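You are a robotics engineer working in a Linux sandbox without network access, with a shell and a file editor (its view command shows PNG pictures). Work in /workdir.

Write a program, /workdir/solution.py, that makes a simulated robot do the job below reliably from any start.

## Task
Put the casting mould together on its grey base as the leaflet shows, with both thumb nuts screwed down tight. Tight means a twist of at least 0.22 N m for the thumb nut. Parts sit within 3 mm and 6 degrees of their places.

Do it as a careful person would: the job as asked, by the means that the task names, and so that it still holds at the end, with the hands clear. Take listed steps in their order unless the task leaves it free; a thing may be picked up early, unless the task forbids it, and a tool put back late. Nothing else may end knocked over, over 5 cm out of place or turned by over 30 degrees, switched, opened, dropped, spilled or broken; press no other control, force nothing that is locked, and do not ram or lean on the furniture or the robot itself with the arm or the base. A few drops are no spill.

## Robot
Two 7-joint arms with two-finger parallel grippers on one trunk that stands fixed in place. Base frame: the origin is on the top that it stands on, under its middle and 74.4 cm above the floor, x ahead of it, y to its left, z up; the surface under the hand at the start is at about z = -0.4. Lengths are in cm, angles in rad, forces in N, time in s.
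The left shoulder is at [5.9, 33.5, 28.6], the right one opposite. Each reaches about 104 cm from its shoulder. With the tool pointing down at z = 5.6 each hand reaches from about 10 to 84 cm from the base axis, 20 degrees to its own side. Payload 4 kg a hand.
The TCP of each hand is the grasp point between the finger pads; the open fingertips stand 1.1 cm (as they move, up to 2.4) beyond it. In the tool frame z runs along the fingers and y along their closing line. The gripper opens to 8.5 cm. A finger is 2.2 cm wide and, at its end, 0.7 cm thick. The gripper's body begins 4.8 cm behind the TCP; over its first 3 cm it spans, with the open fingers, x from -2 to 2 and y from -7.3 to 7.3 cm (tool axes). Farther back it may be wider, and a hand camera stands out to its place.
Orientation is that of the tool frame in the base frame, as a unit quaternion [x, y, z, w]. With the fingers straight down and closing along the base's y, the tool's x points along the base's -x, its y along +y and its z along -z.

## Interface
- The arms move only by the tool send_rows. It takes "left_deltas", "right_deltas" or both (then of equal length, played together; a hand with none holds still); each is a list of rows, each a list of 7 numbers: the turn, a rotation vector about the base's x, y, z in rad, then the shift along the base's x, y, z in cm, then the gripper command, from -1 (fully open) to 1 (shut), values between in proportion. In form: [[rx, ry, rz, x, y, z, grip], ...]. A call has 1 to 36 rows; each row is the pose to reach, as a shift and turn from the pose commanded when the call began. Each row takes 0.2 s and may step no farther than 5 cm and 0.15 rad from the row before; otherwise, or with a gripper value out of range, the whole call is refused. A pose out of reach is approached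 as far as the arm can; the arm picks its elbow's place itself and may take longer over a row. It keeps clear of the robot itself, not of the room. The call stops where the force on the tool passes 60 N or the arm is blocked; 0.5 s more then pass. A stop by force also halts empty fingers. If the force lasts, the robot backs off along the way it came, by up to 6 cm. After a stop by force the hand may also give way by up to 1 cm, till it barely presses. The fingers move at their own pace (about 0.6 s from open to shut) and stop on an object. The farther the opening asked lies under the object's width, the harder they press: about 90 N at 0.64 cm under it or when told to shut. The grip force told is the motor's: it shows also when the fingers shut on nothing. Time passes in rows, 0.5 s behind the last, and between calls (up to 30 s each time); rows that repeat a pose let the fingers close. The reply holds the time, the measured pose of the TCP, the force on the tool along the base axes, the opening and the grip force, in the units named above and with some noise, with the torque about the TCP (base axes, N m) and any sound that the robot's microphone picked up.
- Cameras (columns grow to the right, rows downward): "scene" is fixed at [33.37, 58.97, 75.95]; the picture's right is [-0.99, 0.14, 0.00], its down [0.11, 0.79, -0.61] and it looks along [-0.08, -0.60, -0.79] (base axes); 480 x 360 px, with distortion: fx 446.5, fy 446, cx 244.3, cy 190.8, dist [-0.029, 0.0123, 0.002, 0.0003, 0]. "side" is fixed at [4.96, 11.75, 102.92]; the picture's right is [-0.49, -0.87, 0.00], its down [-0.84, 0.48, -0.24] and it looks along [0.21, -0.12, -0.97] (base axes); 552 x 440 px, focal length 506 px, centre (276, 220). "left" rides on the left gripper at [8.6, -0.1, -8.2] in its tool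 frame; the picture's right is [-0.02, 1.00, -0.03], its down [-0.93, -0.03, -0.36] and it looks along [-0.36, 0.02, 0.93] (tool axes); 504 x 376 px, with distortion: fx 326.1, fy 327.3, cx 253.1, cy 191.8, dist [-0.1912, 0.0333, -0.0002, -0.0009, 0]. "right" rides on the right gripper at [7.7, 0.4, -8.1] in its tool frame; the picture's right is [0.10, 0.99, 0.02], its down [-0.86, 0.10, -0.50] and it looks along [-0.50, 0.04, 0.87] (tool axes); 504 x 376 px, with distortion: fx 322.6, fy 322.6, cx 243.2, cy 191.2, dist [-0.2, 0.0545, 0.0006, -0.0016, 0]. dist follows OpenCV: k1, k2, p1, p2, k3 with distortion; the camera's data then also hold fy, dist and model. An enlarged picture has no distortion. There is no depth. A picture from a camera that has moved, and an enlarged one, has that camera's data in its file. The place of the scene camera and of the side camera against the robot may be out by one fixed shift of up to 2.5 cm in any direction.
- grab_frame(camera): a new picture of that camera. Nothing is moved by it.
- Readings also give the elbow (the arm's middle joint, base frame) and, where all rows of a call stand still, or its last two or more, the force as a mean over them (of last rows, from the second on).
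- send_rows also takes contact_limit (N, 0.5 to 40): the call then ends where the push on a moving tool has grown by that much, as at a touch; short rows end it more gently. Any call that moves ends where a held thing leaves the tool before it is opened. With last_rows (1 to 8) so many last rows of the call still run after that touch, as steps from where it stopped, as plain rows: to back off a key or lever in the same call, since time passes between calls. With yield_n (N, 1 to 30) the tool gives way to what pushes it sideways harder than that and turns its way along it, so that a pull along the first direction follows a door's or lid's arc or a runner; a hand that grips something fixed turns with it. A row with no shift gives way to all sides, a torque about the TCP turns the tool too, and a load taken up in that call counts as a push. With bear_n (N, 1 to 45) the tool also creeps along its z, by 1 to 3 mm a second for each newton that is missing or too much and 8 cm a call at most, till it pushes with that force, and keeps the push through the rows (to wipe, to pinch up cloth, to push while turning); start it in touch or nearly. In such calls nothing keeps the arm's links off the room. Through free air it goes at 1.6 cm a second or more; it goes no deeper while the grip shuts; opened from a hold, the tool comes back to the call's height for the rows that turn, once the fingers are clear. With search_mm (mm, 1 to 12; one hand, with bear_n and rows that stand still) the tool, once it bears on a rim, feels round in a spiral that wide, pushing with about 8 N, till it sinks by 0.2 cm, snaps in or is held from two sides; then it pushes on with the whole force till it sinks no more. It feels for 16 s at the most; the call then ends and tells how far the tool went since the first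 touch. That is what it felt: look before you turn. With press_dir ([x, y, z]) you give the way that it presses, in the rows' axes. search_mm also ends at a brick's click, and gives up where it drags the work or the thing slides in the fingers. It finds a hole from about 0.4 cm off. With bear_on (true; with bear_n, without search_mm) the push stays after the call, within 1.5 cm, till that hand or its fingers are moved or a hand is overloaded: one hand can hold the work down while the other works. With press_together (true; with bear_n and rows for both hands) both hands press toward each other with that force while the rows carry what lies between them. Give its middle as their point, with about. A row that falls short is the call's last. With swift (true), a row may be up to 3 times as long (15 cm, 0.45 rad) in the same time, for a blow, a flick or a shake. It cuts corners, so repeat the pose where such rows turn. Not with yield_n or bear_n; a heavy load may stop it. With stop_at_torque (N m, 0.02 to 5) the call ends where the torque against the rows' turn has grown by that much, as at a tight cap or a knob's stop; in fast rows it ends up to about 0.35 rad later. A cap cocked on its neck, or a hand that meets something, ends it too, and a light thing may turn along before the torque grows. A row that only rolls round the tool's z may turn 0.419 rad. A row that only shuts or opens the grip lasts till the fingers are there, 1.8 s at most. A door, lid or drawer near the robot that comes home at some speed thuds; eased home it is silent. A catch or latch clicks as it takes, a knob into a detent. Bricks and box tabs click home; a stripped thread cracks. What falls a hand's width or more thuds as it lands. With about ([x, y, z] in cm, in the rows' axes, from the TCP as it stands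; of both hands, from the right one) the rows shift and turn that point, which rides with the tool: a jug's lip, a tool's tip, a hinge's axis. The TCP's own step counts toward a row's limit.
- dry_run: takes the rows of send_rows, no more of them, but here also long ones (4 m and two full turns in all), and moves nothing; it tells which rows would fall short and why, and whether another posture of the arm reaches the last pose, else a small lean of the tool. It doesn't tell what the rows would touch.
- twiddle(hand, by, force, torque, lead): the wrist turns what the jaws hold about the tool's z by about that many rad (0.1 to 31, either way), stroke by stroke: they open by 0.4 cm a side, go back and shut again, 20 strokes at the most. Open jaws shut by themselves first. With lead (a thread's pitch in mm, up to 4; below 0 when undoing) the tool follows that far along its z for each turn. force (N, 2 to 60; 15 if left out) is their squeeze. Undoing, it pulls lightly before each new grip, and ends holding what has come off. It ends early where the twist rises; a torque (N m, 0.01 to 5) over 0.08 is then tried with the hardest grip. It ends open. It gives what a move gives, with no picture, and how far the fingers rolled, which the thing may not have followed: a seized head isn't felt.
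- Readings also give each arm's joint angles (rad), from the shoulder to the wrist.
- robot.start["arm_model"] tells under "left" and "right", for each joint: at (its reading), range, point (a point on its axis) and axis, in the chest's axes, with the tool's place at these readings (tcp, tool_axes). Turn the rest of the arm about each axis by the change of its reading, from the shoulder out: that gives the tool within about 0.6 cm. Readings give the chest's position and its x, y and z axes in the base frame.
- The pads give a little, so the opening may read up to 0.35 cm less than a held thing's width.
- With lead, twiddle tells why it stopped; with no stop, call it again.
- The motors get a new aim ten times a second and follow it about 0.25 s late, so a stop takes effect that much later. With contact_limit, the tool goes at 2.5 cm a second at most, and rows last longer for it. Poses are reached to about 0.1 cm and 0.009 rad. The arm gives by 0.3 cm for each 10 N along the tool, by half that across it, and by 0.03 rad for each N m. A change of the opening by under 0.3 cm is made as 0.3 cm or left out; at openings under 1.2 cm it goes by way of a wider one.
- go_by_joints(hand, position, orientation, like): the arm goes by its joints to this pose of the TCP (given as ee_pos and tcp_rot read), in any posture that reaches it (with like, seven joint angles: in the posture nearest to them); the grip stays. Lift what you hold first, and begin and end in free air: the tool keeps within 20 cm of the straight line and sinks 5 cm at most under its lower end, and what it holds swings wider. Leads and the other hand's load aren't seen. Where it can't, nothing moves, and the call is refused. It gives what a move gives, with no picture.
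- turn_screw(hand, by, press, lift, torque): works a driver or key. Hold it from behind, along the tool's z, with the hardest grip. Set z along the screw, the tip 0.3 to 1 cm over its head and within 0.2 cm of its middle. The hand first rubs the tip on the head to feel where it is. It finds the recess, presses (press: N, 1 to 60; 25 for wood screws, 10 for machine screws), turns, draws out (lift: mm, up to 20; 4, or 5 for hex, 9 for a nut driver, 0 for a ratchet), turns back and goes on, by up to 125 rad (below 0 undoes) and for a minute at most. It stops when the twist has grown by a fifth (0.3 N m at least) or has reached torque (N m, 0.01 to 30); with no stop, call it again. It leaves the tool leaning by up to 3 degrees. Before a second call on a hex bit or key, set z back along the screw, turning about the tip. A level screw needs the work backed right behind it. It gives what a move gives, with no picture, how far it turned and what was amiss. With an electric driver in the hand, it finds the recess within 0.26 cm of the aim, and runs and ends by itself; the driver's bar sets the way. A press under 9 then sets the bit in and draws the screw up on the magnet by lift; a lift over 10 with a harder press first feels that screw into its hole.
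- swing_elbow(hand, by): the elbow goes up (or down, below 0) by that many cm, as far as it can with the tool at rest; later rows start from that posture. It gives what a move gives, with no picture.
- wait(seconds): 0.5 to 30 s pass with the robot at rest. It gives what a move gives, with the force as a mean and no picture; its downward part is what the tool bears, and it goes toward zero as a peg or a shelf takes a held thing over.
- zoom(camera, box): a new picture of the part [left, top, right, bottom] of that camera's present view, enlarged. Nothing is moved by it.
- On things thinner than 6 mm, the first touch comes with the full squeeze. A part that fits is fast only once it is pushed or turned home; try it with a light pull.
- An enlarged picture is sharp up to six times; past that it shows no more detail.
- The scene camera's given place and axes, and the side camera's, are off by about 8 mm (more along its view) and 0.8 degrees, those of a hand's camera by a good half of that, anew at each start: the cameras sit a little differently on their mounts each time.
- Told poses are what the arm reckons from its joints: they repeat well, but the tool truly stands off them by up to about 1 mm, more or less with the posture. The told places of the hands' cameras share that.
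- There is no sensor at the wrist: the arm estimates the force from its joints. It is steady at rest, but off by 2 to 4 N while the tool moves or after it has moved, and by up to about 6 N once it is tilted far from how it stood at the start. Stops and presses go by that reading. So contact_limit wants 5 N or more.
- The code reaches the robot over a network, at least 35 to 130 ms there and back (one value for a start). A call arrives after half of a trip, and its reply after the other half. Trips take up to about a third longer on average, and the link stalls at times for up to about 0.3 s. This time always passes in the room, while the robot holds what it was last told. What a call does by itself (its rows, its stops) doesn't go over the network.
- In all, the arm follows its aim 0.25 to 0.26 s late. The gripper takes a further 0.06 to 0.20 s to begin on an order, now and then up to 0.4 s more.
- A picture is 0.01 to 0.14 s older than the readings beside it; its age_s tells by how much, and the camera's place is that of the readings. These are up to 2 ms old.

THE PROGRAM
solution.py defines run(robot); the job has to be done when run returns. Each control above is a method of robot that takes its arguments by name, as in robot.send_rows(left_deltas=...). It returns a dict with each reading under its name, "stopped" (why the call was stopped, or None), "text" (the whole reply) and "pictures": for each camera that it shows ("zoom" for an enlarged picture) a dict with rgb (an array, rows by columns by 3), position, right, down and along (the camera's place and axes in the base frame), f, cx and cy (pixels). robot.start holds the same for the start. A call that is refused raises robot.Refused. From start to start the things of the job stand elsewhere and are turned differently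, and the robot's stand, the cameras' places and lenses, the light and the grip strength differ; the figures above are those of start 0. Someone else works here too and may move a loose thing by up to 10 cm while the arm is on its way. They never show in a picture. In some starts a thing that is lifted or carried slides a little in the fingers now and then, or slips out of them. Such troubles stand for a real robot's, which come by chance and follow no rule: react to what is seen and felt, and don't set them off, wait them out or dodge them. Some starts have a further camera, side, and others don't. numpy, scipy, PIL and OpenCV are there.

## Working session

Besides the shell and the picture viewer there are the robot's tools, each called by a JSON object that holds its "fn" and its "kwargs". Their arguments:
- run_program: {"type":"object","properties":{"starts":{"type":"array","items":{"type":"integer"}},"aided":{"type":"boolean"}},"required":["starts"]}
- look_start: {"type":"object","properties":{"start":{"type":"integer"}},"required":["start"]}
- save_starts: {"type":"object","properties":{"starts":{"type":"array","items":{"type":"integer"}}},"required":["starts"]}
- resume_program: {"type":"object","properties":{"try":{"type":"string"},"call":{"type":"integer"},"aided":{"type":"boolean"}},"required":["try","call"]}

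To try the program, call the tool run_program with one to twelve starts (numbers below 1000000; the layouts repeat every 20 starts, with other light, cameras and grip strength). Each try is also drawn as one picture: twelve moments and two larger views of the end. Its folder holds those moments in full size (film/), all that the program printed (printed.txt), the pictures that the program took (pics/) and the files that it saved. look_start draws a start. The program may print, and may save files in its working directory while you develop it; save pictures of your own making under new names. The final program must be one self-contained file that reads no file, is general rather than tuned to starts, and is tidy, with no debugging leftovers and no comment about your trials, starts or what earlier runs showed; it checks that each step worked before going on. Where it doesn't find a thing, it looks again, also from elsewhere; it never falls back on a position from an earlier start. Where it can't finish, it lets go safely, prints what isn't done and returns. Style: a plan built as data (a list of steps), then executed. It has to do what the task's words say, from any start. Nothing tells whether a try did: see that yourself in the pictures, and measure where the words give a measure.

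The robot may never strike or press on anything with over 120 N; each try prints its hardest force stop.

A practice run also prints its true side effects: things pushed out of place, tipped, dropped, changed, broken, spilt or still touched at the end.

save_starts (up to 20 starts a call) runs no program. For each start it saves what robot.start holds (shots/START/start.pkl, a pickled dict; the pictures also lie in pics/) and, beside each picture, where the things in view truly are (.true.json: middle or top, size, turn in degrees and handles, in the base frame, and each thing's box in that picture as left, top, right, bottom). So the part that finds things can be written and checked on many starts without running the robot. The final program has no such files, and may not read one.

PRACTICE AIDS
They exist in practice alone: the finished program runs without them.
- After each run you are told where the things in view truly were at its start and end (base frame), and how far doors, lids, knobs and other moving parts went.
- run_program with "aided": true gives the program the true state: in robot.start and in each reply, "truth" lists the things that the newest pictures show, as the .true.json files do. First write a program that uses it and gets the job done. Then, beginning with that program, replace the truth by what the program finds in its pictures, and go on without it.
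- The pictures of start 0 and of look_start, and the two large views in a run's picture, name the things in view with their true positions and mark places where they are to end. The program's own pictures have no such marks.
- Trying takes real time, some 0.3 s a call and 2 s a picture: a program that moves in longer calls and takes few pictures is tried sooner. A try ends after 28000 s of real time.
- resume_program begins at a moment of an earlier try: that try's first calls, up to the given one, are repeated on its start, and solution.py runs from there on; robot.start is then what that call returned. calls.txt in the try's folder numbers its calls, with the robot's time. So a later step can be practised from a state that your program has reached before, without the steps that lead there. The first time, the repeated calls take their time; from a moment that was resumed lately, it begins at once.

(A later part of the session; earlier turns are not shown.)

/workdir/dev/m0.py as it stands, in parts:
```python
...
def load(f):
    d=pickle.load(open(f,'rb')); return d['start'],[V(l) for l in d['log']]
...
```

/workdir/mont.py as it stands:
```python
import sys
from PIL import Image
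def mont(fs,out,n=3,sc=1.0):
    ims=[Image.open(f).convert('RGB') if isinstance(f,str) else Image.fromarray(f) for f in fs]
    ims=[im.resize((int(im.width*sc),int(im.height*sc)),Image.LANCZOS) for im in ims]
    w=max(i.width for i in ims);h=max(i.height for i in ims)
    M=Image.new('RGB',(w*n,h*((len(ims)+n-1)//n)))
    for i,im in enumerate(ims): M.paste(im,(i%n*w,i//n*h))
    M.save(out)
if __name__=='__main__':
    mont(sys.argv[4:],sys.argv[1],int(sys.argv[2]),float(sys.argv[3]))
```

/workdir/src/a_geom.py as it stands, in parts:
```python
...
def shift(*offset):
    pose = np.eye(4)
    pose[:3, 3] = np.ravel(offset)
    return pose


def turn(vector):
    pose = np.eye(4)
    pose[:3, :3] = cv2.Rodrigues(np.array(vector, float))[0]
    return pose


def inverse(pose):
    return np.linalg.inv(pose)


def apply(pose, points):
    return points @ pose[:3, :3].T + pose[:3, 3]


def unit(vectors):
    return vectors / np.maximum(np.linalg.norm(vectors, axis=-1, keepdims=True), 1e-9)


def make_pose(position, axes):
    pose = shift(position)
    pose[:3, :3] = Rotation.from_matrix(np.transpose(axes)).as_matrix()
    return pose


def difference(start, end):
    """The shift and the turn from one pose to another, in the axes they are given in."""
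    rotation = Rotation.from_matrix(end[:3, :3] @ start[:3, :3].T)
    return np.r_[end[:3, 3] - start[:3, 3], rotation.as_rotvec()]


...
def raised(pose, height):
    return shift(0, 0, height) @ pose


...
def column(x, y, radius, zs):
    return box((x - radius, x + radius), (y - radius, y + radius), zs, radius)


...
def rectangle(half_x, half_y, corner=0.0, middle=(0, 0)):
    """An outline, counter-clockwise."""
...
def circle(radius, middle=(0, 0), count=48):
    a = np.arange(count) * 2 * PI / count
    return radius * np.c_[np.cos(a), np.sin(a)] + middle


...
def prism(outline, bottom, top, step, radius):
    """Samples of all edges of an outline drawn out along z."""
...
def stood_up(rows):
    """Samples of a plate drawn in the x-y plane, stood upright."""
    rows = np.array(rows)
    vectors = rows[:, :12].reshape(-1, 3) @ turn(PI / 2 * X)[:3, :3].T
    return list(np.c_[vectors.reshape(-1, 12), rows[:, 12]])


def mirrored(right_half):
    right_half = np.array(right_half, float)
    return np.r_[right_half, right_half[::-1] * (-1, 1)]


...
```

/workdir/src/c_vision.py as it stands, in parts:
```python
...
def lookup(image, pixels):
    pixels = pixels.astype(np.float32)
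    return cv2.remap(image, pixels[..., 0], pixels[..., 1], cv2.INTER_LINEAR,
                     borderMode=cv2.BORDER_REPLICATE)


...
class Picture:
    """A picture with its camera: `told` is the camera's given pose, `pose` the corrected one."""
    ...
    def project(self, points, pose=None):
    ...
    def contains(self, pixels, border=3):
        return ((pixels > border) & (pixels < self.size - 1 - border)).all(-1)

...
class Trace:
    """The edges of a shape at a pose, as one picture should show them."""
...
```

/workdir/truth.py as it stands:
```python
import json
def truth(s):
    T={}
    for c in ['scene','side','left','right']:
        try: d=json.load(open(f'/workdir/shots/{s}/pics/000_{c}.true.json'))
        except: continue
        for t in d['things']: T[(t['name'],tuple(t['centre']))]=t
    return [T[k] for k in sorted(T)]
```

View /workdir/v/a.png

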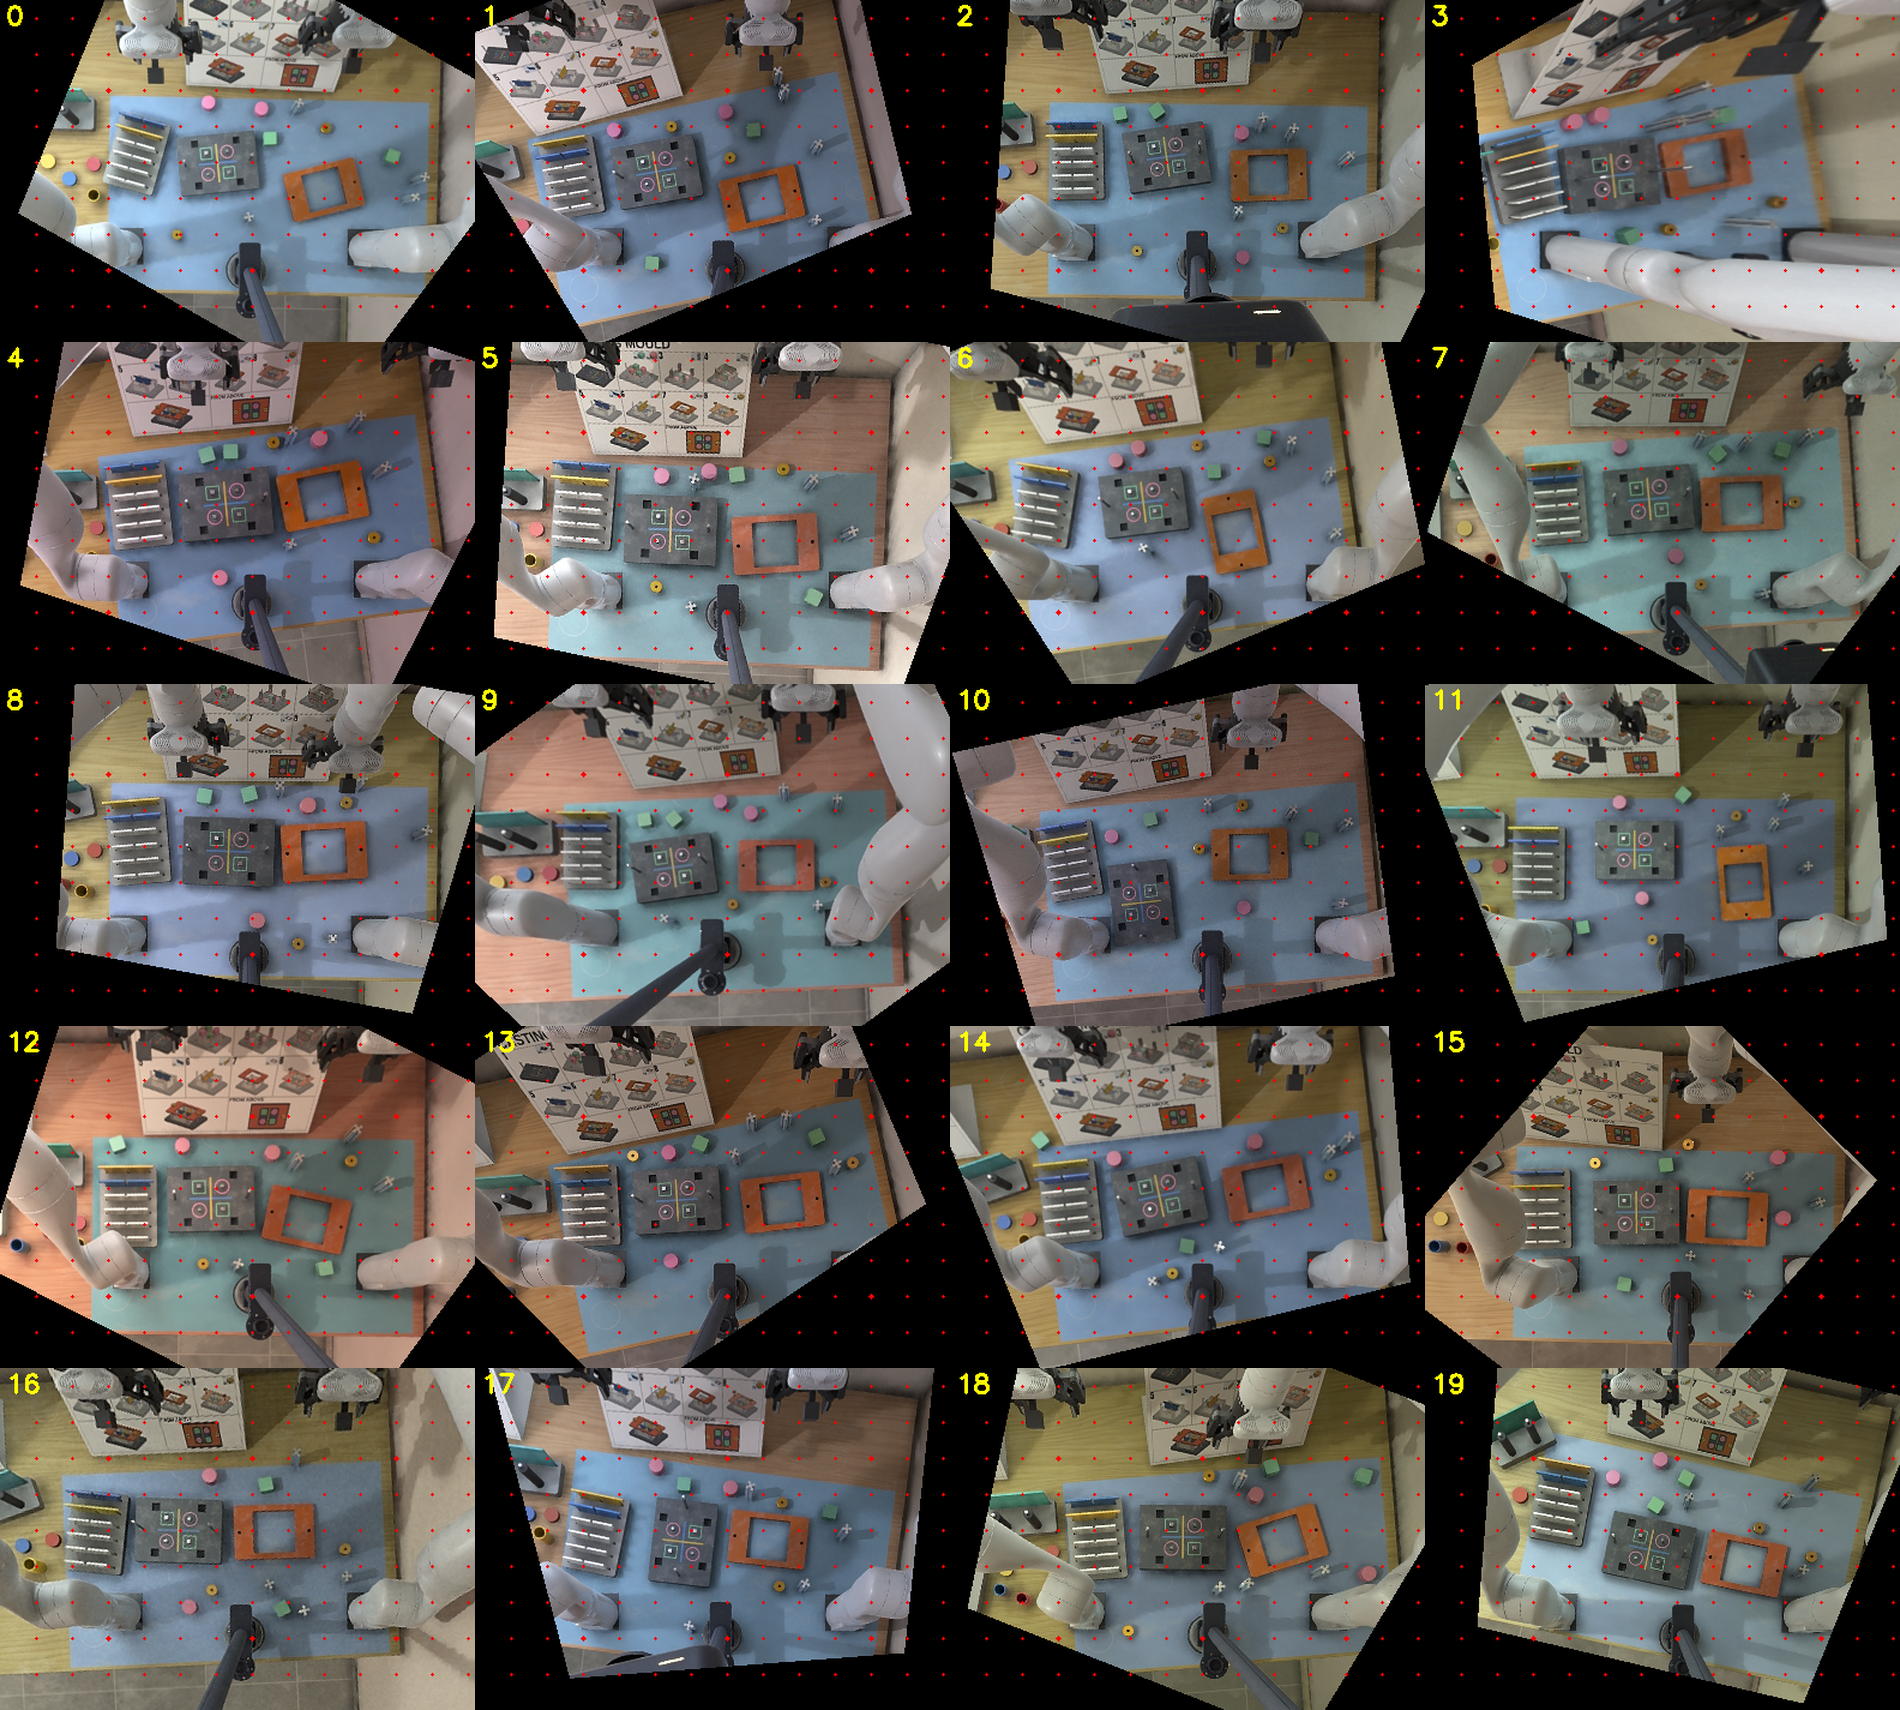

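```bash
cd /workdir
cat > src/b_kit.py <<'E'

# ---------------------------------------------------------------- the kit
# Proportions of the parts. The kit's size is one factor on them, measured at each start.
# A part's origin is its middle; the base's is the middle of its top, with x along the studs.

BASE_THICKNESS, STUD_X, STUD_TOP, PEG_TOP = 1.8, 7.568, 5.525, 0.79
CORE_AT, POST_AT, WALL_TOP = 2.45, 4.9, 4.0
RACK_FLOOR, RACK_TOP, RACK_PITCH = 0.64, 1.36, 2.9
NUT_RADIUS, NUT_HALF = 1.2, 0.4
BOTH = (1, -1)


def base_model():
    edges = prism(rectangle(9.25, 6.84, 0.5), -BASE_THICKNESS, 0, 0.7, 0.07)
    marks = [rectangle(4.512, 0.191), rectangle(0.191, 4.512)]
    boxes = [box((-9.25, 9.25), (-6.84, 6.84), (-BASE_THICKNESS, 0), 0.5)]
    for i in BOTH:
        ring, square, stud = (i * CORE_AT, i * CORE_AT), (i * CORE_AT, -i * CORE_AT), (i * STUD_X, 0)
        marks += [circle(1.559, ring), circle(1.339, ring),
                  rectangle(1.433, 1.433, 0.26, square), rectangle(1.2125, 1.2125, 0, square)]
        marks += [rectangle(0.845, 0.845, 0, (i * POST_AT, j * POST_AT)) for j in BOTH]
        edges += prism(circle(0.3, stud, 24), 0, STUD_TOP - 0.08, 0.3, 0.0)
        boxes += [column(*stud, 0.3, (0, STUD_TOP)), column(*ring, 0.4, (0, PEG_TOP)),
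                  column(*square, 0.4, (0, PEG_TOP))]
    return edges + [row for mark in marks for row in rim(mark, 0, 0.35, flat=True)], boxes


def round_core_model():
    return prism(circle(1.585), -0.88, 0.88, 0.12, 0.1), [column(0, 0, 1.585, (-0.88, 0.88))]


def square_core_model():
    return (prism(rectangle(1.455, 1.455, 0.32), -0.88, 0.88, 0.14, 0.1),
            [box((-1.455, 1.455), (-1.455, 1.455), (-0.88, 0.88), 0.32)])


def post_model():
    face = np.array([(0.8, -0.25), (0.4, -0.25), (0.4, 0.25), (0.8, 0.25), (0.8, 0.8)])
    outline = np.vstack([face @ turn(i * PI / 2 * Z)[:2, :2].T for i in range(4)])
    ribs = [box((0.25 * i, 0.8 * i), (0.25 * j, 0.8 * j), (-2.5, 2.5)) for i in BOTH for j in BOTH]
    edges = prism(outline, -2.5, 2.5, 0.3, 0.035)
    edges += rim(outline, 2.5, 0.17, 1, 0.035) + rim(outline, -2.5, 0.17, -1, 0.035)
    return edges, ribs + [box((-0.4, 0.4), (-0.4, 0.4), (-2.5, 2.5))]


def plate_model(right_half, blocks):
    boxes = [box((i * x0, i * x1), (-0.2, 0.2), zs) for x0, x1, *zs in blocks
             for i in (BOTH if x0 > 0 else (1,))]
    return stood_up(prism(mirrored(right_half), -0.2, 0.2, 0.18, 0.035)), boxes


def wall_model():
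    return plate_model([(4.45, -2), (4.45, 2), (0.25, 2), (0.25, 1.05)],
                       [(-4.45, 4.45, -2, 1.05), (0.25, 4.45, -2, 2)])


def blue_divider_model():
    return plate_model([(4.65, -2), (4.65, 1.11), (5.63, 1.11), (5.63, 2), (0.26, 2), (0.26, -0.04)],
                       [(-4.65, 4.65, -2, -0.04), (0.26, 4.65, -2, 2), (0.26, 5.63, 1.11, 2)])


def yellow_divider_model():
    return plate_model([(0.26, 0.04), (0.26, -2), (4.65, -2), (4.65, 1.11), (5.63, 1.11), (5.63, 2)],
                       [(-4.65, 4.65, 0.04, 2), (0.26, 4.65, -2, 2), (-5.63, 5.63, 1.11, 2)])


def collar_model():
    edges = prism(rectangle(8.68, 5.865, 0.66), -0.4, 0.4, 0.35, 0.04)
    edges += prism(rectangle(4.585, 4.585)[::-1], -0.4, 0.4, 0.35, 0.04)
    boxes = []
    for i in BOTH:
        edges += rim(circle(0.38, (i * STUD_X, 0)), 0.4, 0.12, flat=True)
        boxes += [box((4.585 * i, 8.68 * i), (-5.865, 5.865), (-0.4, 0.4)),
                  box((-8, 8), (4.585 * i, 5.865 * i), (-0.4, 0.4))]
    return edges, boxes


def nut_model():
    edges = prism(circle(NUT_RADIUS), -NUT_HALF, NUT_HALF, 0.1, 0.08)
    return (edges + rim(circle(0.32), NUT_HALF, 0.06, flat=True),
            [column(0, 0, NUT_RADIUS, (-NUT_HALF, NUT_HALF))])

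E
cat > src/d_arm.py <<'E'

# ---------------------------------------------------------------- the arms

DOWN = turn(PI * Y)
WIDEST = 8.5


class Setback(Exception):
    """An attempt failed in a way that another one may mend."""


def fingertip(opening):
    """How far the fingertips stand beyond the TCP."""
    return np.sqrt(5.75 ** 2 - (opening / 2 - 0.55) ** 2) - 3.33


def finger_boxes(opening):
    tip, pad = fingertip(opening), opening / 2
    tiers = [(1.1, pad, pad + 0.75, tip, tip - 1.8), (1.1, pad, pad + 1.45, tip - 1.8, tip - 3.7),
             (1.4, pad, pad + 3.1, tip - 3.7, tip - 5.6), (1.95, 0.8, pad + 1.4, tip - 3.9, -7.0),
             (0.9, 3.0, 6.2 + pad / 4, tip - 5.6, -9.0)]
    return [box((-x, x), (i * y0, i * y1), zs) for x, y0, y1, *zs in tiers for i in BOTH]


def skin(boxes, step):
    """Points all over the boxes, as balls (x, y, z, radius) without size."""
    points = []
    for b in boxes:
        axes = [np.linspace(-h, h, int(2 * h / step) + 2) for h in b.half]
        grid = np.stack(np.meshgrid(*axes), -1).reshape(-1, 3)
        grid = apply(b.pose, grid[(np.abs(grid) > b.half - 1e-6).any(1)])
        points.append(grid[b.gap(grid) < 0.2 * b.corner + 1e-3])
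    points = np.vstack(points)
    return np.c_[points, np.zeros(len(points))]


def carried(poses, balls):
    """The balls, given in a frame, at each of that frame's poses."""
    return np.vstack([np.c_[apply(pose, balls[:, :3]), balls[:, 3]] for pose in poses])


def clearance(balls, solids, enough=3.0):
    """The least gap between balls and solids, as far as it is under `enough`."""
    low = (balls[:, :3] - balls[:, 3:]).min(0) - enough
    high = (balls[:, :3] + balls[:, 3:]).max(0) + enough
    for solid in solids:
        middle, span = solid.pose[:3, 3], np.abs(solid.pose[:3, :3]) @ solid.half
        if (middle + span > low).all() and (middle - span < high).all():
            near = balls[(np.abs(balls[:, :3] - middle) < span + balls[:, 3:] + enough).all(1)]
            if len(near):
                enough = min(enough, (solid.gap(near[:, :3]) - near[:, 3]).min())
    return enough


class Chain:
    """The kinematics of one arm."""

    def __init__(self, model, chest):
        self.limits = np.array(model["range"])
        self.points, self.axes = np.array(model["point"]) + chest, unit(np.array(model["axis"]))
        self.tcp = make_pose(np.add(model["tcp"], chest), model["tool_axes"])
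        upright = self.frames(-np.array([model["at"]]))[0]
        self.tcp = upright[6] @ self.tcp
        self.points = np.array([apply(f, p) for f, p in zip(upright, self.points)])
        self.axes = np.round([f[:3, :3] @ a for f, a in zip(upright, self.axes)])

    def frames(self, joints):
        """How each link is displaced, for each row of joint angles."""
        frame, frames = np.eye(4), []
        for point, axis, angles in zip(self.points, self.axes, joints.T):
            step = np.tile(np.eye(4), (len(angles), 1, 1))
            step[:, :3, :3] = Rotation.from_rotvec(angles[:, None] * axis).as_matrix()
            step[:, :3, 3] = point - step[:, :3, :3] @ point
            frame = frame @ step
            frames.append(frame)
        return np.stack(frames, 1)

    def tools(self, joints):
        return self.frames(joints)[:, 6] @ self.tcp

    def balls(self, joints):
        """Balls that cover the arm from above the shoulder to the gripper's palm."""
        frames = self.frames(np.atleast_2d(joints))
        shoulder, elbow, wrist = (frames[:, i, :3] @ np.r_[self.points[i], 1] for i in (1, 3, 5))
        tcp = (frames[:, 6] @ self.tcp)[:, :3, 3]
        balls = [(elbow, 6.0), (wrist, 5.0)]
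        balls += [(shoulder + t * (elbow - shoulder), 4.9) for t in np.linspace(0.25, 0.9, 7)]
        balls += [(elbow + t * (wrist - elbow), 4.3) for t in np.linspace(0.15, 0.85, 6)]
        balls += [(wrist + t * (tcp - wrist), 4.2) for t in np.linspace(0.12, 0.66, 6)]
        return np.vstack([np.c_[middle, np.full(len(middle), r)] for middle, r in balls])

    def postures(self, pose):
        """Joint angles for a pose, for several elbow places and both wrist flips, and their costs."""
        swivel = np.repeat([0, -0.3, 0.3, -0.6, 0.6, -1.0, 1.0], 2)
        flip, sign = np.resize(BOTH, len(swivel)), self.axes[:, 2]
        upper, fore = np.diff(self.points[[1, 3, 5], 2])
        goal = apply(pose @ inverse(self.tcp), self.points[5])
        aim = np.tile(goal - np.r_[self.points[0, :2], self.points[1, 2]], (len(swivel), 1))
        for _ in range(3):
            bend = np.arccos(np.clip(((aim ** 2).sum(1) - upper ** 2 - fore ** 2) / (2 * upper * fore), -1, 1))
            out, aside = fore * np.sin(bend) * [np.cos(swivel), sign[2] * np.sin(swivel)]
            radial = np.sqrt(np.maximum((aim[:, :2] ** 2).sum(1) - aside ** 2, 0))
            joints = np.c_[sign[0] * (np.arctan2(aim[:, 1], aim[:, 0]) - np.arctan2(aside, radial)),
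                           np.arctan2(radial, aim[:, 2]) - np.arctan2(out, upper + fore * np.cos(bend)),
                           swivel, bend]
            forearm = self.frames(joints)[:, 3]
            miss = goal - forearm[:, :3] @ np.r_[self.points[5], 1]
            aim += miss
        w = forearm[:, :3, :3].transpose(0, 2, 1) @ pose[:3, :3] @ self.tcp[:3, :3].T
        joints = np.c_[joints, sign[4] * np.arctan2(flip * w[:, 1, 2], flip * w[:, 0, 2]),
                       flip * np.arccos(np.clip(w[:, 2, 2], -1, 1)),
                       sign[6] * np.arctan2(flip * w[:, 2, 1], -flip * w[:, 2, 0])]
        spare = np.minimum(joints - self.limits[:, 0], self.limits[:, 1] - joints).min(1)
        cost = (0.6 * np.abs(swivel) + 0.2 * np.abs(joints[:, 4]) + 4 * np.maximum(0.3 - spare, 0)
                + 3 * np.maximum(0.35 - np.abs(joints[:, 5]), 0) + 2 * np.maximum(0.9 - bend, 0))
        possible = (spare > 0.06) & (bend > 0.4) & (np.linalg.norm(miss, axis=1) < 0.3)
        return joints, np.where(possible, cost, np.inf)


class Hand:
    """One arm with its gripper and camera."""

    def __init__(self, robot, name, readings):
        self.robot, self.name, self.readings = robot, name, readings
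        self.chain = Chain(robot.start["arm_model"][name], robot.start["chest position"])
        self.lens = Picture(robot.start["pictures"][name])
        self.told_mount = inverse(self.pose) @ self.lens.told
        self.correction, self.balance = np.eye(4), 1.0
        self.asked = WIDEST

    def read(self, what):
        return np.array(self.readings[f"{self.name}_{what}"])

    @property
    def pose(self):
        return shift(self.read("ee_pos")) @ turn(Rotation.from_quat(self.read("tcp_rot")).as_rotvec())

    @property
    def joints(self):
        return self.read("joint angles")

    @property
    def opening(self):
        return float(self.read("width"))

    @property
    def mount(self):
        return self.told_mount @ self.correction

    def balls(self, opening, step):
        """Balls, in the tool's frame, that cover the fingers and the cameras on the wrist."""
        camera = np.r_[apply(self.mount, -1.2 * Z), 3.0]
        housing = [(5.6, y, -16.3, 2.4) for y in (-3, 0, 3)]
        return np.vstack([skin(finger_boxes(opening), step), camera, housing])

    def call(self, control, **arguments):
        reply = getattr(self.robot, control)(**arguments)
        self.readings.update({key: value for key, value in reply.items() if key.startswith(HANDS)})
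        return reply

    def send(self, changes, **options):
        grip = float(np.clip(1 - 2 * self.asked / WIDEST, -1, 1))
        rows = [[*map(float, change[3:]), *map(float, change[:3]), grip] for change in changes]
        return self.call("send_rows", **{f"{self.name}_deltas": rows}, **options)

    def move(self, goal, step=2.5, **options):
        """Goes straight to a pose, in rows of about `step`."""
        change = difference(self.pose, goal)
        count = int(max(np.linalg.norm(change[:3]) / step, np.linalg.norm(change[3:]) / 0.1)) + 1
        return self.send(np.linspace(0, change, min(count, 36) + 1)[1:], **options)

    def grip(self, opening):
        self.asked = opening
        return self.send(np.zeros((1, 6)))

    def swing(self, goal, joints):
        """Goes to a pose by the joints."""
        try:
            return self.call("go_by_joints", hand=self.name, position=goal[:3, 3].tolist(),
                             orientation=Rotation.from_matrix(goal[:3, :3]).as_quat().tolist(),
                             like=joints.tolist())
        except self.robot.Refused as refusal:
            raise Setback(f"the {self.name} arm refused a move: {refusal}") from None

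    def picture(self, low=(0, 0), high=(1, 1)):
        """An enlarged picture of a part of the view, given in shares of its width and height."""
        corners = np.r_[low * self.lens.size, high * self.lens.size]
        data = self.call("zoom", camera=self.name, box=corners.tolist())["pictures"]["zoom"]
        picture = Picture(data, self.correction, self.balance)
        tool = self.tool_in(picture)
        picture.fingers = [b.at(tool) for b in finger_boxes(self.opening)]
        return picture

    def picture_of(self, points, border):
        """A picture that the points fill, with so many cm round them."""
        camera = self.pose @ self.mount
        around = points[:, None] + border * np.r_[camera[:3, :2].T, -camera[:3, :2].T]
        shares = np.clip(self.lens.project(around.reshape(-1, 3), camera) / self.lens.size, 0, 1)
        half = np.clip(np.ptp(shares, axis=0).max() / 2, 0.1, 0.5)
        middle = np.clip((shares.min(0) + shares.max(0)) / 2, half, 1 - half)
        return self.picture(middle - half, middle + half)

    def tool_in(self, picture):
        """The tool's pose at the time of a picture."""
        return picture.told @ inverse(self.told_mount)

E
cat > build.sh <<'E'
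#!/bin/bash
cd /workdir; cat src/*.py "$@" > solution.py
E
chmod +x build.sh
cat > dev/tail_gather.py <<'E'

import pickle,time
LOG=[]
def log(*a): open('log.txt','a').write(' '.join(map(str,a))+'\n')
def run(robot):
    np.set_printoptions(suppress=True,linewidth=160,precision=3)
    rd=dict(robot.start); H={h:Hand(robot,h,rd) for h in HANDS}
    def look(h,eye,at):
        z=unit(np.subtract(at,eye)*1.); best=None
        for yaw in np.arange(12)*PI/6:
            x=unit(np.cross([np.cos(yaw),np.sin(yaw),0],z)); T=make_pose(eye,[x,np.cross(z,x),z])@inverse(h.mount)
            q,c=h.chain.postures(T); c=c+np.abs(q-h.joints).max(1)
            for i in np.argsort(c):
                if c[i]<99 and (best is None or c[i]<best[0]):
                    b=h.chain.balls(q[i])
                    if (b[:,1]-b[:,3]-.2*(b[:,0]-6)).min()>-39: best=(c[i],T,q[i])
        if best is None: log('none',eye); return
        try: r=h.swing(*best[1:])
        except Setback as e: log(e); return
        log(h.name,eye,best[2],h.joints,r['stopped'])
        time.sleep(.2)
        D=[]
        for b in([0,0,262,196],[242,0,504,196],[0,180,262,376],[242,180,504,376]):
            D.append(dict(robot.zoom(camera=h.name,box=b)['pictures']['zoom']))
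        LOG.append((h.name,'survey',D))
    L,R=H['left'],H['right']
    def park(h,q): h.swing(h.chain.tools(np.array([q]))[0],np.array(q))
    park(L,[-.9,.05,0,1.75,0,1.3,L.joints[6]])
    look(R,(32,-14,40),(30,-24,0)); look(R,(22,-8,38),(10,-14,0)); look(R,(32,5,40),(34,5,0))
    b=[t for t in robot.start['truth'] if t['name']=='mould base'][0]; B=np.r_[b['centre'][:2],1.8]
    def cal(h):
        for j7,tilt,d in((2.4,0,20),(2.4,0,12),(1.2,.5,11),(0,0,12),(0,-.45,14),(-1.6,.2,12)):
            C=[]
            for yaw in np.arange(24)*PI/12:
              for lean in(0,.3,.6):
                T=shift(B)@turn(lean*np.cross(Z,unit((B-h.chain.points[0])*[1,1,0])))@turn(yaw*Z)@DOWN@turn(tilt*Y); T[2,3]+=d
                q,c=h.chain.postures(T); c=c+3*np.abs(q[:,6]-j7)+2*lean; i=c.argmin(); C.append((c[i],T,q[i]))
            c,T,q=min(C,key=lambda c:c[0])
            if c>9: log('no cal');continue
            try: r=h.swing(T,q)
            except Setback as e: log(e,q); continue
            log(h.name,'cal',q,h.joints,r['stopped'])
            time.sleep(.2)
            h.picture_of(B[None],9); LOG.append((h.name,'cal',[KEEP[0]]))
    KEEP=[0]; z=robot.zoom
    def zoom(**k):
        r=z(**k); KEEP[0]=dict(r['pictures']['zoom']); return r
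    robot.zoom=zoom
    cal(R)
    R.move(raised(R.pose,6))
    cmd=R.pose
    for d in([0,0,-2],[.03,0,0],[.03,0,0],[-.03,0,0],[-.03,0,0],[0,.03,0],[0,-.03,0],[0,0,-.3],[0,0,-1],[0,0,0],[0,0,1],[0,0,0]):
        p=R.pose; R.move(shift(d)@p,.3); log('step',d,difference(p,R.pose),R.joints,R.read('contact_force'))
    park(R,[.5,.05,0,1.75,0,1.3,R.joints[6]])
    look(L,(30,34,40),(30,32,0)); look(L,(22,10,38),(10,14,0))
    cal(L)
    pickle.dump(LOG,open('data.pkl','wb'))
E
./build.sh dev/tail_gather.py
```

```text
(no output)
```

{"fn": "run_program", "kwargs": {"starts": [0,3,7,10,11,15], "aided": true}}

```text
start 0: the program ran to its end; ended at 83 s after 64 calls; force stops 0; side effects: none; picture: runs/007_start0/film.png
truly, at the start (base frame, cm): mould base middle [29.0, 7.9, 3.9], turned -84.0 degrees; round core middle [43.8, -4.0, 0.7], turned 135.0 degrees; corner post middle [24.9, -46.3, 2.5], turned 35.0 degrees; square core middle [31.2, -39.7, 0.7], turned -107.0 degrees; corner post middle [44.0, -13.3, 2.5], turned 122.0 degrees; square core middle [35.8, -6.3, 0.7], turned 2.0 degrees; corner post middle [19.6, -43.9, 2.5], turned 98.0 degrees; round core middle [45.4, 10.4, 0.7], turned 158.0 degrees; corner post middle [14.2, -0.3, 2.5], turned 147.0 degrees; mould wall middle [23.6, 32.0, 2.7], turned 75.0 degrees; mould wall middle [26.8, 31.1, 2.7], turned 75.0 degrees; mould wall middle [30.0, 30.3, 2.7], turned 75.0 degrees; mould wall middle [33.2, 29.4, 2.7], turned 75.0 degrees; blue divider middle [39.7, 27.6, 2.7], turned 75.0 degrees; yellow divider middle [36.4, 28.5, 2.7], turned 75.0 degrees; pouring collar middle [22.2, -21.3, 0.1], turned -76.0 degrees
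truly, at the end (base frame, cm): mould base middle [29.0, 7.9, 3.9], turned -84.0 degrees; round core middle [43.8, -4.0, 0.7], turned 135.0 degrees; corner post middle [24.9, -46.3, 2.5], turned 35.0 degrees; square core middle [31.2, -39.7, 0.7], turned -107.0 degrees; corner post middle [44.0, -13.3, 2.5], turned 122.0 degrees; square core middle [35.8, -6.3, 0.7], turned 2.0 degrees; corner post middle [19.6, -43.9, 2.5], turned 98.0 degrees; round core middle [45.4, 10.4, 0.7], turned 158.0 degrees; corner post middle [14.2, -0.3, 2.5], turned 147.0 degrees; mould wall middle [23.6, 32.0, 2.7], turned 75.0 degrees; mould wall middle [26.8, 31.1, 2.7], turned 75.0 degrees; mould wall middle [30.0, 30.3, 2.7], turned 75.0 degrees; mould wall middle [33.2, 29.4, 2.7], turned 75.0 degrees; blue divider middle [39.7, 27.6, 2.7], turned 75.0 degrees; yellow divider middle [36.4, 28.5, 2.7], turned 75.0 degrees; pouring collar middle [22.2, -21.3, 0.1], turned -76.0 degrees

start 3: the program ran to its end; ended at 100 s after 64 calls; force stops 0; side effects: none; picture: runs/007_start3/film.png
truly, at the start (base frame, cm): mould base middle [26.1, 20.8, 3.9], turned -84.0 degrees; round core middle [40.5, 30.5, 0.3], turned -89.0 degrees; corner post middle [13.4, -13.4, 2.4], turned 3.0 degrees; square core middle [41.7, -9.8, 0.3], turned 11.0 degrees; corner post middle [38.8, 8.3, 2.4], turned 55.0 degrees; square core middle [10.0, 15.5, 0.3], turned -65.0 degrees; corner post middle [47.2, 2.5, 2.4], turned -41.0 degrees; round core middle [42.2, 23.4, 0.3], turned -147.0 degrees; corner post middle [40.5, 0.9, 2.4], turned 80.0 degrees; mould wall middle [17.0, 42.1, 2.6], turned 104.0 degrees; mould wall middle [20.6, 42.9, 2.6], turned 104.0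 degrees; mould wall middle [24.3, 43.8, 2.6], turned 104.0 degrees; mould wall middle [27.9, 44.7, 2.6], turned 104.0 degrees; blue divider middle [35.2, 46.5, 2.6], turned -76.0 degrees; yellow divider middle [31.6, 45.6, 2.6], turned -76.0 degrees; pouring collar middle [29.3, -6.3, -0.3], turned -80.0 degrees
truly, at the end (base frame, cm): mould base middle [26.1, 20.8, 3.9], turned -84.0 degrees; round core middle [40.5, 30.5, 0.3], turned -89.0 degrees; corner post middle [13.4, -13.4, 2.4], turned 3.0 degrees; square core middle [41.7, -9.8, 0.3], turned 11.0 degrees; corner post middle [38.8, 8.3, 2.4], turned 55.0 degrees; square core middle [10.0, 15.5, 0.3], turned -65.0 degrees; corner post middle [47.2, 2.5, 2.4], turned -41.0 degrees; round core middle [42.2, 23.4, 0.3], turned -147.0 degrees; corner post middle [40.5, 0.9, 2.4], turned 80.0 degrees; mould wall middle [17.0, 42.1, 2.6], turned 104.0 degrees; mould wall middle [20.6, 42.9, 2.6], turned 104.0 degrees; mould wall middle [24.3, 43.8, 2.6], turned 104.0 degrees; mould wall middle [27.9, 44.7, 2.6], turned 104.0 degrees; blue divider middle [35.2, 46.5, 2.6], turned -76.0 degrees; yellow divider middle [31.6, 45.6, 2.6], turned -76.0 degrees; pouring collar middle [29.3, -6.3, -0.3], turned -80.0 degrees

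start 7: the program ran to its end; ended at 86 s after 64 calls; force stops 0; side effects: none; picture: runs/007_start7/film.png
truly, at the start (base frame, cm): mould base middle [31.2, 5.8, 4.0], turned -85.0 degrees; round core middle [15.7, -1.6, 0.4], turned -159.0 degrees; corner post middle [47.6, -36.7, 2.5], turned 161.0 degrees; square core middle [44.8, -31.1, 0.4], turned 73.0 degrees; corner post middle [47.0, -7.9, 2.5], turned 118.0 degrees; square core middle [43.8, -13.1, 0.4], turned -138.0 degrees; corner post middle [5.1, -24.7, 2.5], turned -25.0 degrees; round core middle [45.8, 13.7, 0.4], turned 134.0 degrees; corner post middle [46.2, -20.1, 2.5], turned 178.0 degrees; mould wall middle [21.0, 30.2, 2.7], turned 95.0 degrees; mould wall middle [24.7, 30.5, 2.7], turned 95.0 degrees; mould wall middle [28.4, 30.8, 2.7], turned 95.0 degrees; mould wall middle [32.2, 31.1, 2.7], turned 95.0 degrees; blue divider middle [35.9, 31.4, 2.7], turned 95.0 degrees; yellow divider middle [39.6, 31.7, 2.7], turned 95.0 degrees; pouring collar middle [30.4, -20.1, -0.2], turned -88.0 degrees
truly, at the end (base frame, cm): mould base middle [31.2, 5.8, 4.0], turned -85.0 degrees; round core middle [15.7, -1.6, 0.4], turned -159.0 degrees; corner post middle [47.6, -36.7, 2.5], turned 161.0 degrees; square core middle [44.8, -31.1, 0.4], turned 73.0 degrees; corner post middle [47.0, -7.9, 2.5], turned 118.0 degrees; square core middle [43.8, -13.1, 0.4], turned -138.0 degrees; corner post middle [5.1, -24.7, 2.5], turned -25.0 degrees; round core middle [45.8, 13.7, 0.4], turned 134.0 degrees; corner post middle [46.2, -20.1, 2.5], turned 178.0 degrees; mould wall middle [21.0, 30.2, 2.7], turned 95.0 degrees; mould wall middle [24.7, 30.5, 2.7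], turned 95.0 degrees; mould wall middle [28.4, 30.8, 2.7], turned 95.0 degrees; mould wall middle [32.2, 31.1, 2.7], turned 95.0 degrees; blue divider middle [35.9, 31.4, 2.7], turned 95.0 degrees; yellow divider middle [39.6, 31.7, 2.7], turned 95.0 degrees; pouring collar middle [30.4, -20.1, -0.2], turned -88.0 degrees

start 10: the program ran to its end; ended at 91 s after 64 calls; force stops 0; side effects: none; picture: runs/007_start10/film.png
truly, at the start (base frame, cm): mould base middle [15.2, 19.2, 4.2], turned 6.0 degrees; round core middle [13.8, -8.7, 0.9], turned -97.0 degrees; corner post middle [39.0, -21.3, 2.8], turned -178.0 degrees; square core middle [38.0, 16.8, 0.9], turned 104.0 degrees; corner post middle [41.2, 1.1, 2.8], turned 174.0 degrees; square core middle [32.4, -27.1, 0.9], turned -96.0 degrees; corner post middle [14.6, -34.2, 2.8], turned 34.0 degrees; round core middle [33.3, 27.3, 0.9], turned -122.0 degrees; corner post middle [35.7, -35.6, 2.8], turned -162.0 degrees; mould wall middle [18.3, 37.1, 3.0], turned 100.0 degrees; mould wall middle [21.7, 37.7, 3.0], turned 100.0 degrees; mould wall middle [25.2, 38.3, 3.0], turned 100.0 degrees; mould wall middle [28.6, 38.9, 3.0], turned 100.0 degrees; blue divider middle [35.4, 40.0, 3.0], turned -80.0 degrees; yellow divider middle [32.0, 39.4, 3.0], turned -80.0 degrees; pouring collar middle [28.6, -10.4, 0.3], turned -89.0 degrees
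truly, at the end (base frame, cm): mould base middle [15.2, 19.2, 4.2], turned 6.0 degrees; round core middle [13.8, -8.7, 0.9], turned -97.0 degrees; corner post middle [39.0, -21.3, 2.8], turned -178.0 degrees; square core middle [38.0, 16.8, 0.9], turned 104.0 degrees; corner post middle [41.2, 1.1, 2.8], turned 174.0 degrees; square core middle [32.4, -27.1, 0.9], turned -96.0 degrees; corner post middle [14.6, -34.2, 2.8], turned 34.0 degrees; round core middle [33.3, 27.3, 0.9], turned -122.0 degrees; corner post middle [35.7, -35.6, 2.8], turned -162.0 degrees; mould wall middle [18.3, 37.1, 3.0], turned 100.0 degrees; mould wall middle [21.7, 37.7, 3.0], turned 100.0 degrees; mould wall middle [25.2, 38.3, 3.0], turned 100.0 degrees; mould wall middle [28.6, 38.9, 3.0], turned 100.0 degrees; blue divider middle [35.4, 40.0, 3.0], turned -80.0 degrees; yellow divider middle [32.0, 39.4, 3.0], turned -80.0 degrees; pouring collar middle [28.6, -10.4, 0.3], turned -89.0 degrees

start 11: the program ran to its end; ended at 75 s after 64 calls; force stops 0; side effects: none; picture: runs/007_start11/film.png
truly, at the start (base frame, cm): mould base middle [30.1, 11.1, 3.7], turned 90.0 degrees; round core middle [17.0, 9.0, 0.5], turned -174.0 degrees; corner post middle [34.8, -11.9, 2.4], turned 81.0 degrees; square core middle [45.2, -2.1, 0.5], turned -131.0 degrees; corner post middle [25.2, -35.0, 2.4], turned -133.0 degrees; square core middle [9.1, 25.1, 0.5], turned 100.0 degrees; corner post middle [36.8, -26.3, 2.4], turned -92.0 degrees; round core middle [43.0, 15.2, 0.5], turned -149.0 degrees; corner post middle [43.2, -29.0, 2.4], turned -14.0 degrees; mould wall middle [18.2, 37.2, 2.5], turned 89.0 degrees; mould wall middle [21.6, 37.2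, 2.5], turned 89.0 degrees; mould wall middle [24.9, 37.1, 2.5], turned 89.0 degrees; mould wall middle [28.3, 37.1, 2.5], turned 89.0 degrees; blue divider middle [31.6, 37.0, 2.5], turned 89.0 degrees; yellow divider middle [35.0, 37.0, 2.5], turned 90.0 degrees; pouring collar middle [21.4, -18.8, -0.1], turned 4.0 degrees
truly, at the end (base frame, cm): mould base middle [30.1, 11.1, 3.7], turned 90.0 degrees; round core middle [17.0, 9.0, 0.5], turned -174.0 degrees; corner post middle [34.8, -11.9, 2.4], turned 81.0 degrees; square core middle [45.2, -2.1, 0.5], turned -131.0 degrees; corner post middle [25.2, -35.0, 2.4], turned -133.0 degrees; square core middle [9.1, 25.1, 0.5], turned 100.0 degrees; corner post middle [36.8, -26.3, 2.4], turned -92.0 degrees; round core middle [43.0, 15.2, 0.5], turned -149.0 degrees; corner post middle [43.2, -29.0, 2.4], turned -14.0 degrees; mould wall middle [18.2, 37.2, 2.5], turned 89.0 degrees; mould wall middle [21.6, 37.2, 2.5], turned 89.0 degrees; mould wall middle [24.9, 37.1, 2.5], turned 89.0 degrees; mould wall middle [28.3, 37.1, 2.5], turned 89.0 degrees; blue divider middle [31.6, 37.0, 2.5], turned 89.0 degrees; yellow divider middle [35.0, 37.0, 2.5], turned 90.0 degrees; pouring collar middle [21.4, -18.8, -0.1], turned 4.0 degrees

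start 15: the program ran to its end; ended at 107 s after 64 calls; force stops 0; side effects: none; picture: runs/007_start15/film.png
truly, at the start (base frame, cm): mould base middle [23.3, 12.0, 3.8], turned -90.0 degrees; round core middle [21.5, -28.0, 0.3], turned -118.0 degrees; corner post middle [1.0, -17.8, 2.4], turned 29.0 degrees; square core middle [36.1, 3.9, 0.3], turned -175.0 degrees; corner post middle [32.2, -18.2, 2.4], turned 92.0 degrees; square core middle [3.7, 15.5, 0.3], turned -11.0 degrees; corner post middle [25.2, -36.6, 2.4], turned 153.0 degrees; round core middle [38.0, -26.6, 0.3], turned 100.0 degrees; corner post middle [11.4, -2.6, 2.4], turned 128.0 degrees; mould wall middle [15.3, 37.5, 2.5], turned 91.0 degrees; mould wall middle [18.9, 37.6, 2.5], turned 91.0 degrees; mould wall middle [22.6, 37.6, 2.5], turned 91.0 degrees; mould wall middle [26.2, 37.7, 2.5], turned 91.0 degrees; blue divider middle [33.5, 37.7, 2.5], turned 91.0 degrees; yellow divider middle [29.9, 37.7, 2.5], turned 91.0 degrees; pouring collar middle [21.8, -12.8, -0.3], turned -94.0 degrees
truly, at the end (base frame, cm): mould base middle [23.3, 12.0, 3.8], turned -90.0 degrees; round core middle [21.5, -28.0, 0.3], turned -118.0 degrees; corner post middle [1.0, -17.8, 2.4], turned 29.0 degrees; square core middle [36.1, 3.9, 0.3], turned -175.0 degrees; corner post middle [32.2, -18.2, 2.4], turned 92.0 degrees; square core middle [3.7, 15.5, 0.3], turned -11.0 degrees; corner post middle [25.2, -36.6, 2.4], turned 153.0 degrees; round core middle [38.0, -26.6, 0.3], turned 100.0 degrees; corner post middle [11.4, -2.6, 2.4], turned 128.0 degrees; mould wall middle [15.3, 37.5, 2.5], turned 91.0 degrees; mould wall middle [18.9, 37.6, 2.5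], turned 91.0 degrees; mould wall middle [22.6, 37.6, 2.5], turned 91.0 degrees; mould wall middle [26.2, 37.7, 2.5], turned 91.0 degrees; blue divider middle [33.5, 37.7, 2.5], turned 91.0 degrees; yellow divider middle [29.9, 37.7, 2.5], turned 91.0 degrees; pouring collar middle [21.8, -12.8, -0.3], turned -94.0 degrees
```

```bash
cd /workdir; cat runs/007_start0/log.txt | cut -c1-170; grep -H "none\|refus\|stopped\|no cal" runs/007*/log.txt | cut -c1-200; df -h . | tail -1
```

```text
right (32, -14, 40) [ 0.296  0.349  0.     1.576 -0.182  1.677  2.184] [ 0.316  0.347  0.024  1.58  -0.185  1.677  2.19 ] None
right (22, -8, 38) [ 0.58   0.488  0.     1.685 -0.339  1.74   2.461] [ 0.541  0.489 -0.056  1.686 -0.328  1.731  2.442] None
right (32, 5, 40) [ 0.6    0.464  0.     1.414 -0.451  1.462  2.011] [ 0.607  0.463  0.012  1.417 -0.457  1.461  2.018] None
right cal [ 1.056  0.458  0.     1.56  -0.     1.124  2.347] [ 1.023  0.461 -0.051  1.557  0.028  1.129  2.325] None
right cal [ 1.056  0.559  0.     1.682 -0.     0.901  2.347] [ 1.058  0.559  0.003  1.684 -0.003  0.901  2.349] None
right cal [ 1.371  0.55   0.     1.915 -2.362 -0.732  1.164] [ 1.375  0.548  0.003  1.922 -2.354 -0.726  1.154] None
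right cal [ 1.055  0.558  0.     1.683  0.     0.901 -0.008] [ 1.04   0.557 -0.017  1.686  0.005  0.895 -0.007] None
right cal [ 1.054  0.85   0.     1.136 -0.003  1.606 -0.006] [ 1.051  0.848 -0.007  1.138  0.002  1.604 -0.01 ] None
right cal [ 1.186  0.546  0.     1.731  0.264  0.857 -1.621] [ 1.197  0.543  0.016  1.735  0.251  0.85  -1.607] None
step [0, 0, -2] [-0.01  -0.03  -2.11  -0.004  0.001 -0.   ] [ 1.192  0.487  0.009  1.681  0.237  0.96  -1.578] [ 0.2 -0.8 -0.1]
step [0.03, 0, 0] [ 0.01   0.04   0.03   0.002 -0.     0.   ] [ 1.19   0.487  0.009  1.681  0.236  0.96  -1.578] [ 0.2 -0.9 -0.1]
step [0.03, 0, 0] [ 0.07 -0.02  0.02  0.    0.    0.  ] [ 1.189  0.487  0.009  1.679  0.236  0.96  -1.574] [ 0.7 -1.2  0.3]
step [-0.03, 0, 0] [-0.01  0.   -0.02  0.    0.    0.  ] [ 1.189  0.487  0.009  1.679  0.236  0.96  -1.576] [ 0.7 -1.2  0.2]
step [-0.03, 0, 0] [-0.11   0.04  -0.01  -0.     0.     0.002] [ 1.192  0.487  0.009  1.681  0.237  0.958 -1.578] [ 0.4  0.  -0.7]
step [0, 0.03, 0] [ 0.02   0.     0.01   0.    -0.    -0.002] [ 1.19   0.485  0.009  1.681  0.236  0.96  -1.578] [ 0.4  0.1 -0.7]
step [0, -0.03, 0] [ 0.    0.   -0.01  0.    0.    0.  ] [ 1.19   0.487  0.009  1.681  0.236  0.96  -1.578] [ 0.4  0.  -0.6]
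step [0, 0, -0.3] [ 0.   -0.01 -0.32  0.    0.    0.  ] [ 1.192  0.49   0.009  1.686  0.237  0.951 -1.58 ] [ 0.5 -1.2 -1.9]
step [0, 0, -1] [ 0.01  -0.01  -0.96  -0.     0.     0.002] [ 1.194  0.504  0.01   1.7    0.241  0.923 -1.587] [-0.5 -0.3 -1.4]
step [0, 0, 0] [ 0.01   0.     0.02   0.    -0.    -0.002] [ 1.192  0.503  0.01   1.7    0.241  0.923 -1.587] [-0.5 -0.3 -1.5]
step [0, 0, 1] [-0.03 -0.02  1.    0.    0.    0.  ] [ 1.192  0.489  0.009  1.686  0.237  0.949 -1.58 ] [ 0.2  0.  -1.7]
step [0, 0, 0] [ 0.    0.01 -0.02  0.    0.    0.  ] [ 1.192  0.489  0.009  1.686  0.237  0.949 -1.58 ] [ 0.3  0.1 -1.6]
left (30, 34, 40) [-0.666  0.02   0.     1.987 -0.351  1.389  2.321] [-0.805  0.024 -0.141  1.984 -0.349  1.388  2.32 ] None
left (22, 10, 38) [-0.208  0.112 -0.6    2.011 -0.337  1.379  1.723] [-0.208  0.11  -0.6    2.012 -0.337  1.377  1.723] None
left cal [ 1.081  0.183  0.3    1.973 -0.064  0.994  2.391] [ 1.014  0.182  0.223  1.972 -0.049  0.991  2.379] None
left cal [ 0.826  0.325  0.     2.101 -0.     0.716  2.316] [ 0.831  0.325  0.009  2.1   -0.005  0.717  2.325] None
left cal [ 0.284  0.393 -0.3    2.156 -0.378  0.653  1.264] [ 0.267  0.398 -0.319  2.155 -0.367  0.651  1.257] None
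left cal [ 0.825  0.324  0.     2.102 -0.     0.716 -0.039] [ 0.834  0.323  0.005  2.101  0.005  0.716 -0.045] None
left cal [ 0.814  0.585  0.     1.675 -0.013  1.331 -0.022] [ 0.817  0.581  0.003  1.679 -0.012  1.326 -0.023] None
left cal [ 1.246  0.326  0.3    2.142  0.167  0.676 -1.615] [ 1.251  0.326  0.314  2.14   0.154  0.679 -1.595] None
/dev/vda        252G  1.8G   80G   3% /
```

```bash
cd /workdir; cat > dev/env.py <<'E'
import os
os.environ['OMP_NUM_THREADS']=os.environ['OPENBLAS_NUM_THREADS']='1'
import sys,glob,pickle,time; sys.path.insert(0,'/workdir')
for _f in sorted(glob.glob('/workdir/src/*.py')): exec(compile(open(_f).read(),_f,'exec'))
from truth import truth
from mont import mont
np.set_printoptions(suppress=True,linewidth=160,precision=3)
def overlay(shape,pose,p,others=(),im=None):
    t=Trace(shape,pose,p,others,pose)
    if im is None: im=cv2.resize(p.rgb.clip(0,255).astype(np.uint8),None,fx=2,fy=2,interpolation=cv2.INTER_CUBIC)
    for u,w in zip(t.pixels,t.weights): cv2.circle(im,tuple(((u*2+.5)*16).astype(int)),24,(255,0,0) if w==1 else (255,255,0),-1,cv2.LINE_AA,4)
    return im
E
cd dev; cat > t.py <<'E'
from env import *
I=[]
for s in (3,7,10,11):
    D=pickle.load(open(f'/workdir/runs/007_start{s}/data.pkl','rb'))
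    r=.16; xs=np.arange(65,-15,-r); ys=np.arange(68,-58,-r); G=np.dstack([*np.meshgrid(xs,ys,indexing='ij'),np.full((len(xs),len(ys)),-.5)])
    im=np.zeros(G.shape,np.uint8); best=np.full(G.shape[:2],1e9)
    for h,tag,L in D:
        if tag!='survey': continue
        for d in L:
            p=Picture(d); uv=p.project(G); c=np.linalg.norm(G-p.eye,axis=2); m=p.contains(uv)&(c<best); im[m]=lookup(p.rgb,uv)[m]; best[m]=c[m]
    for x in range(-10,71,10):
        for y in range(-60,70,10): cv2.circle(im,(int((68-y)/r),int((65-x)/r)),3 if x in(0,50) and y in(0,-40,40) else 1,(255,0,0),-1)
    I.append(im)
mont(I,'/workdir/v/a.png',2,1)
E
python3 t.py
```

```text
(no output)
```

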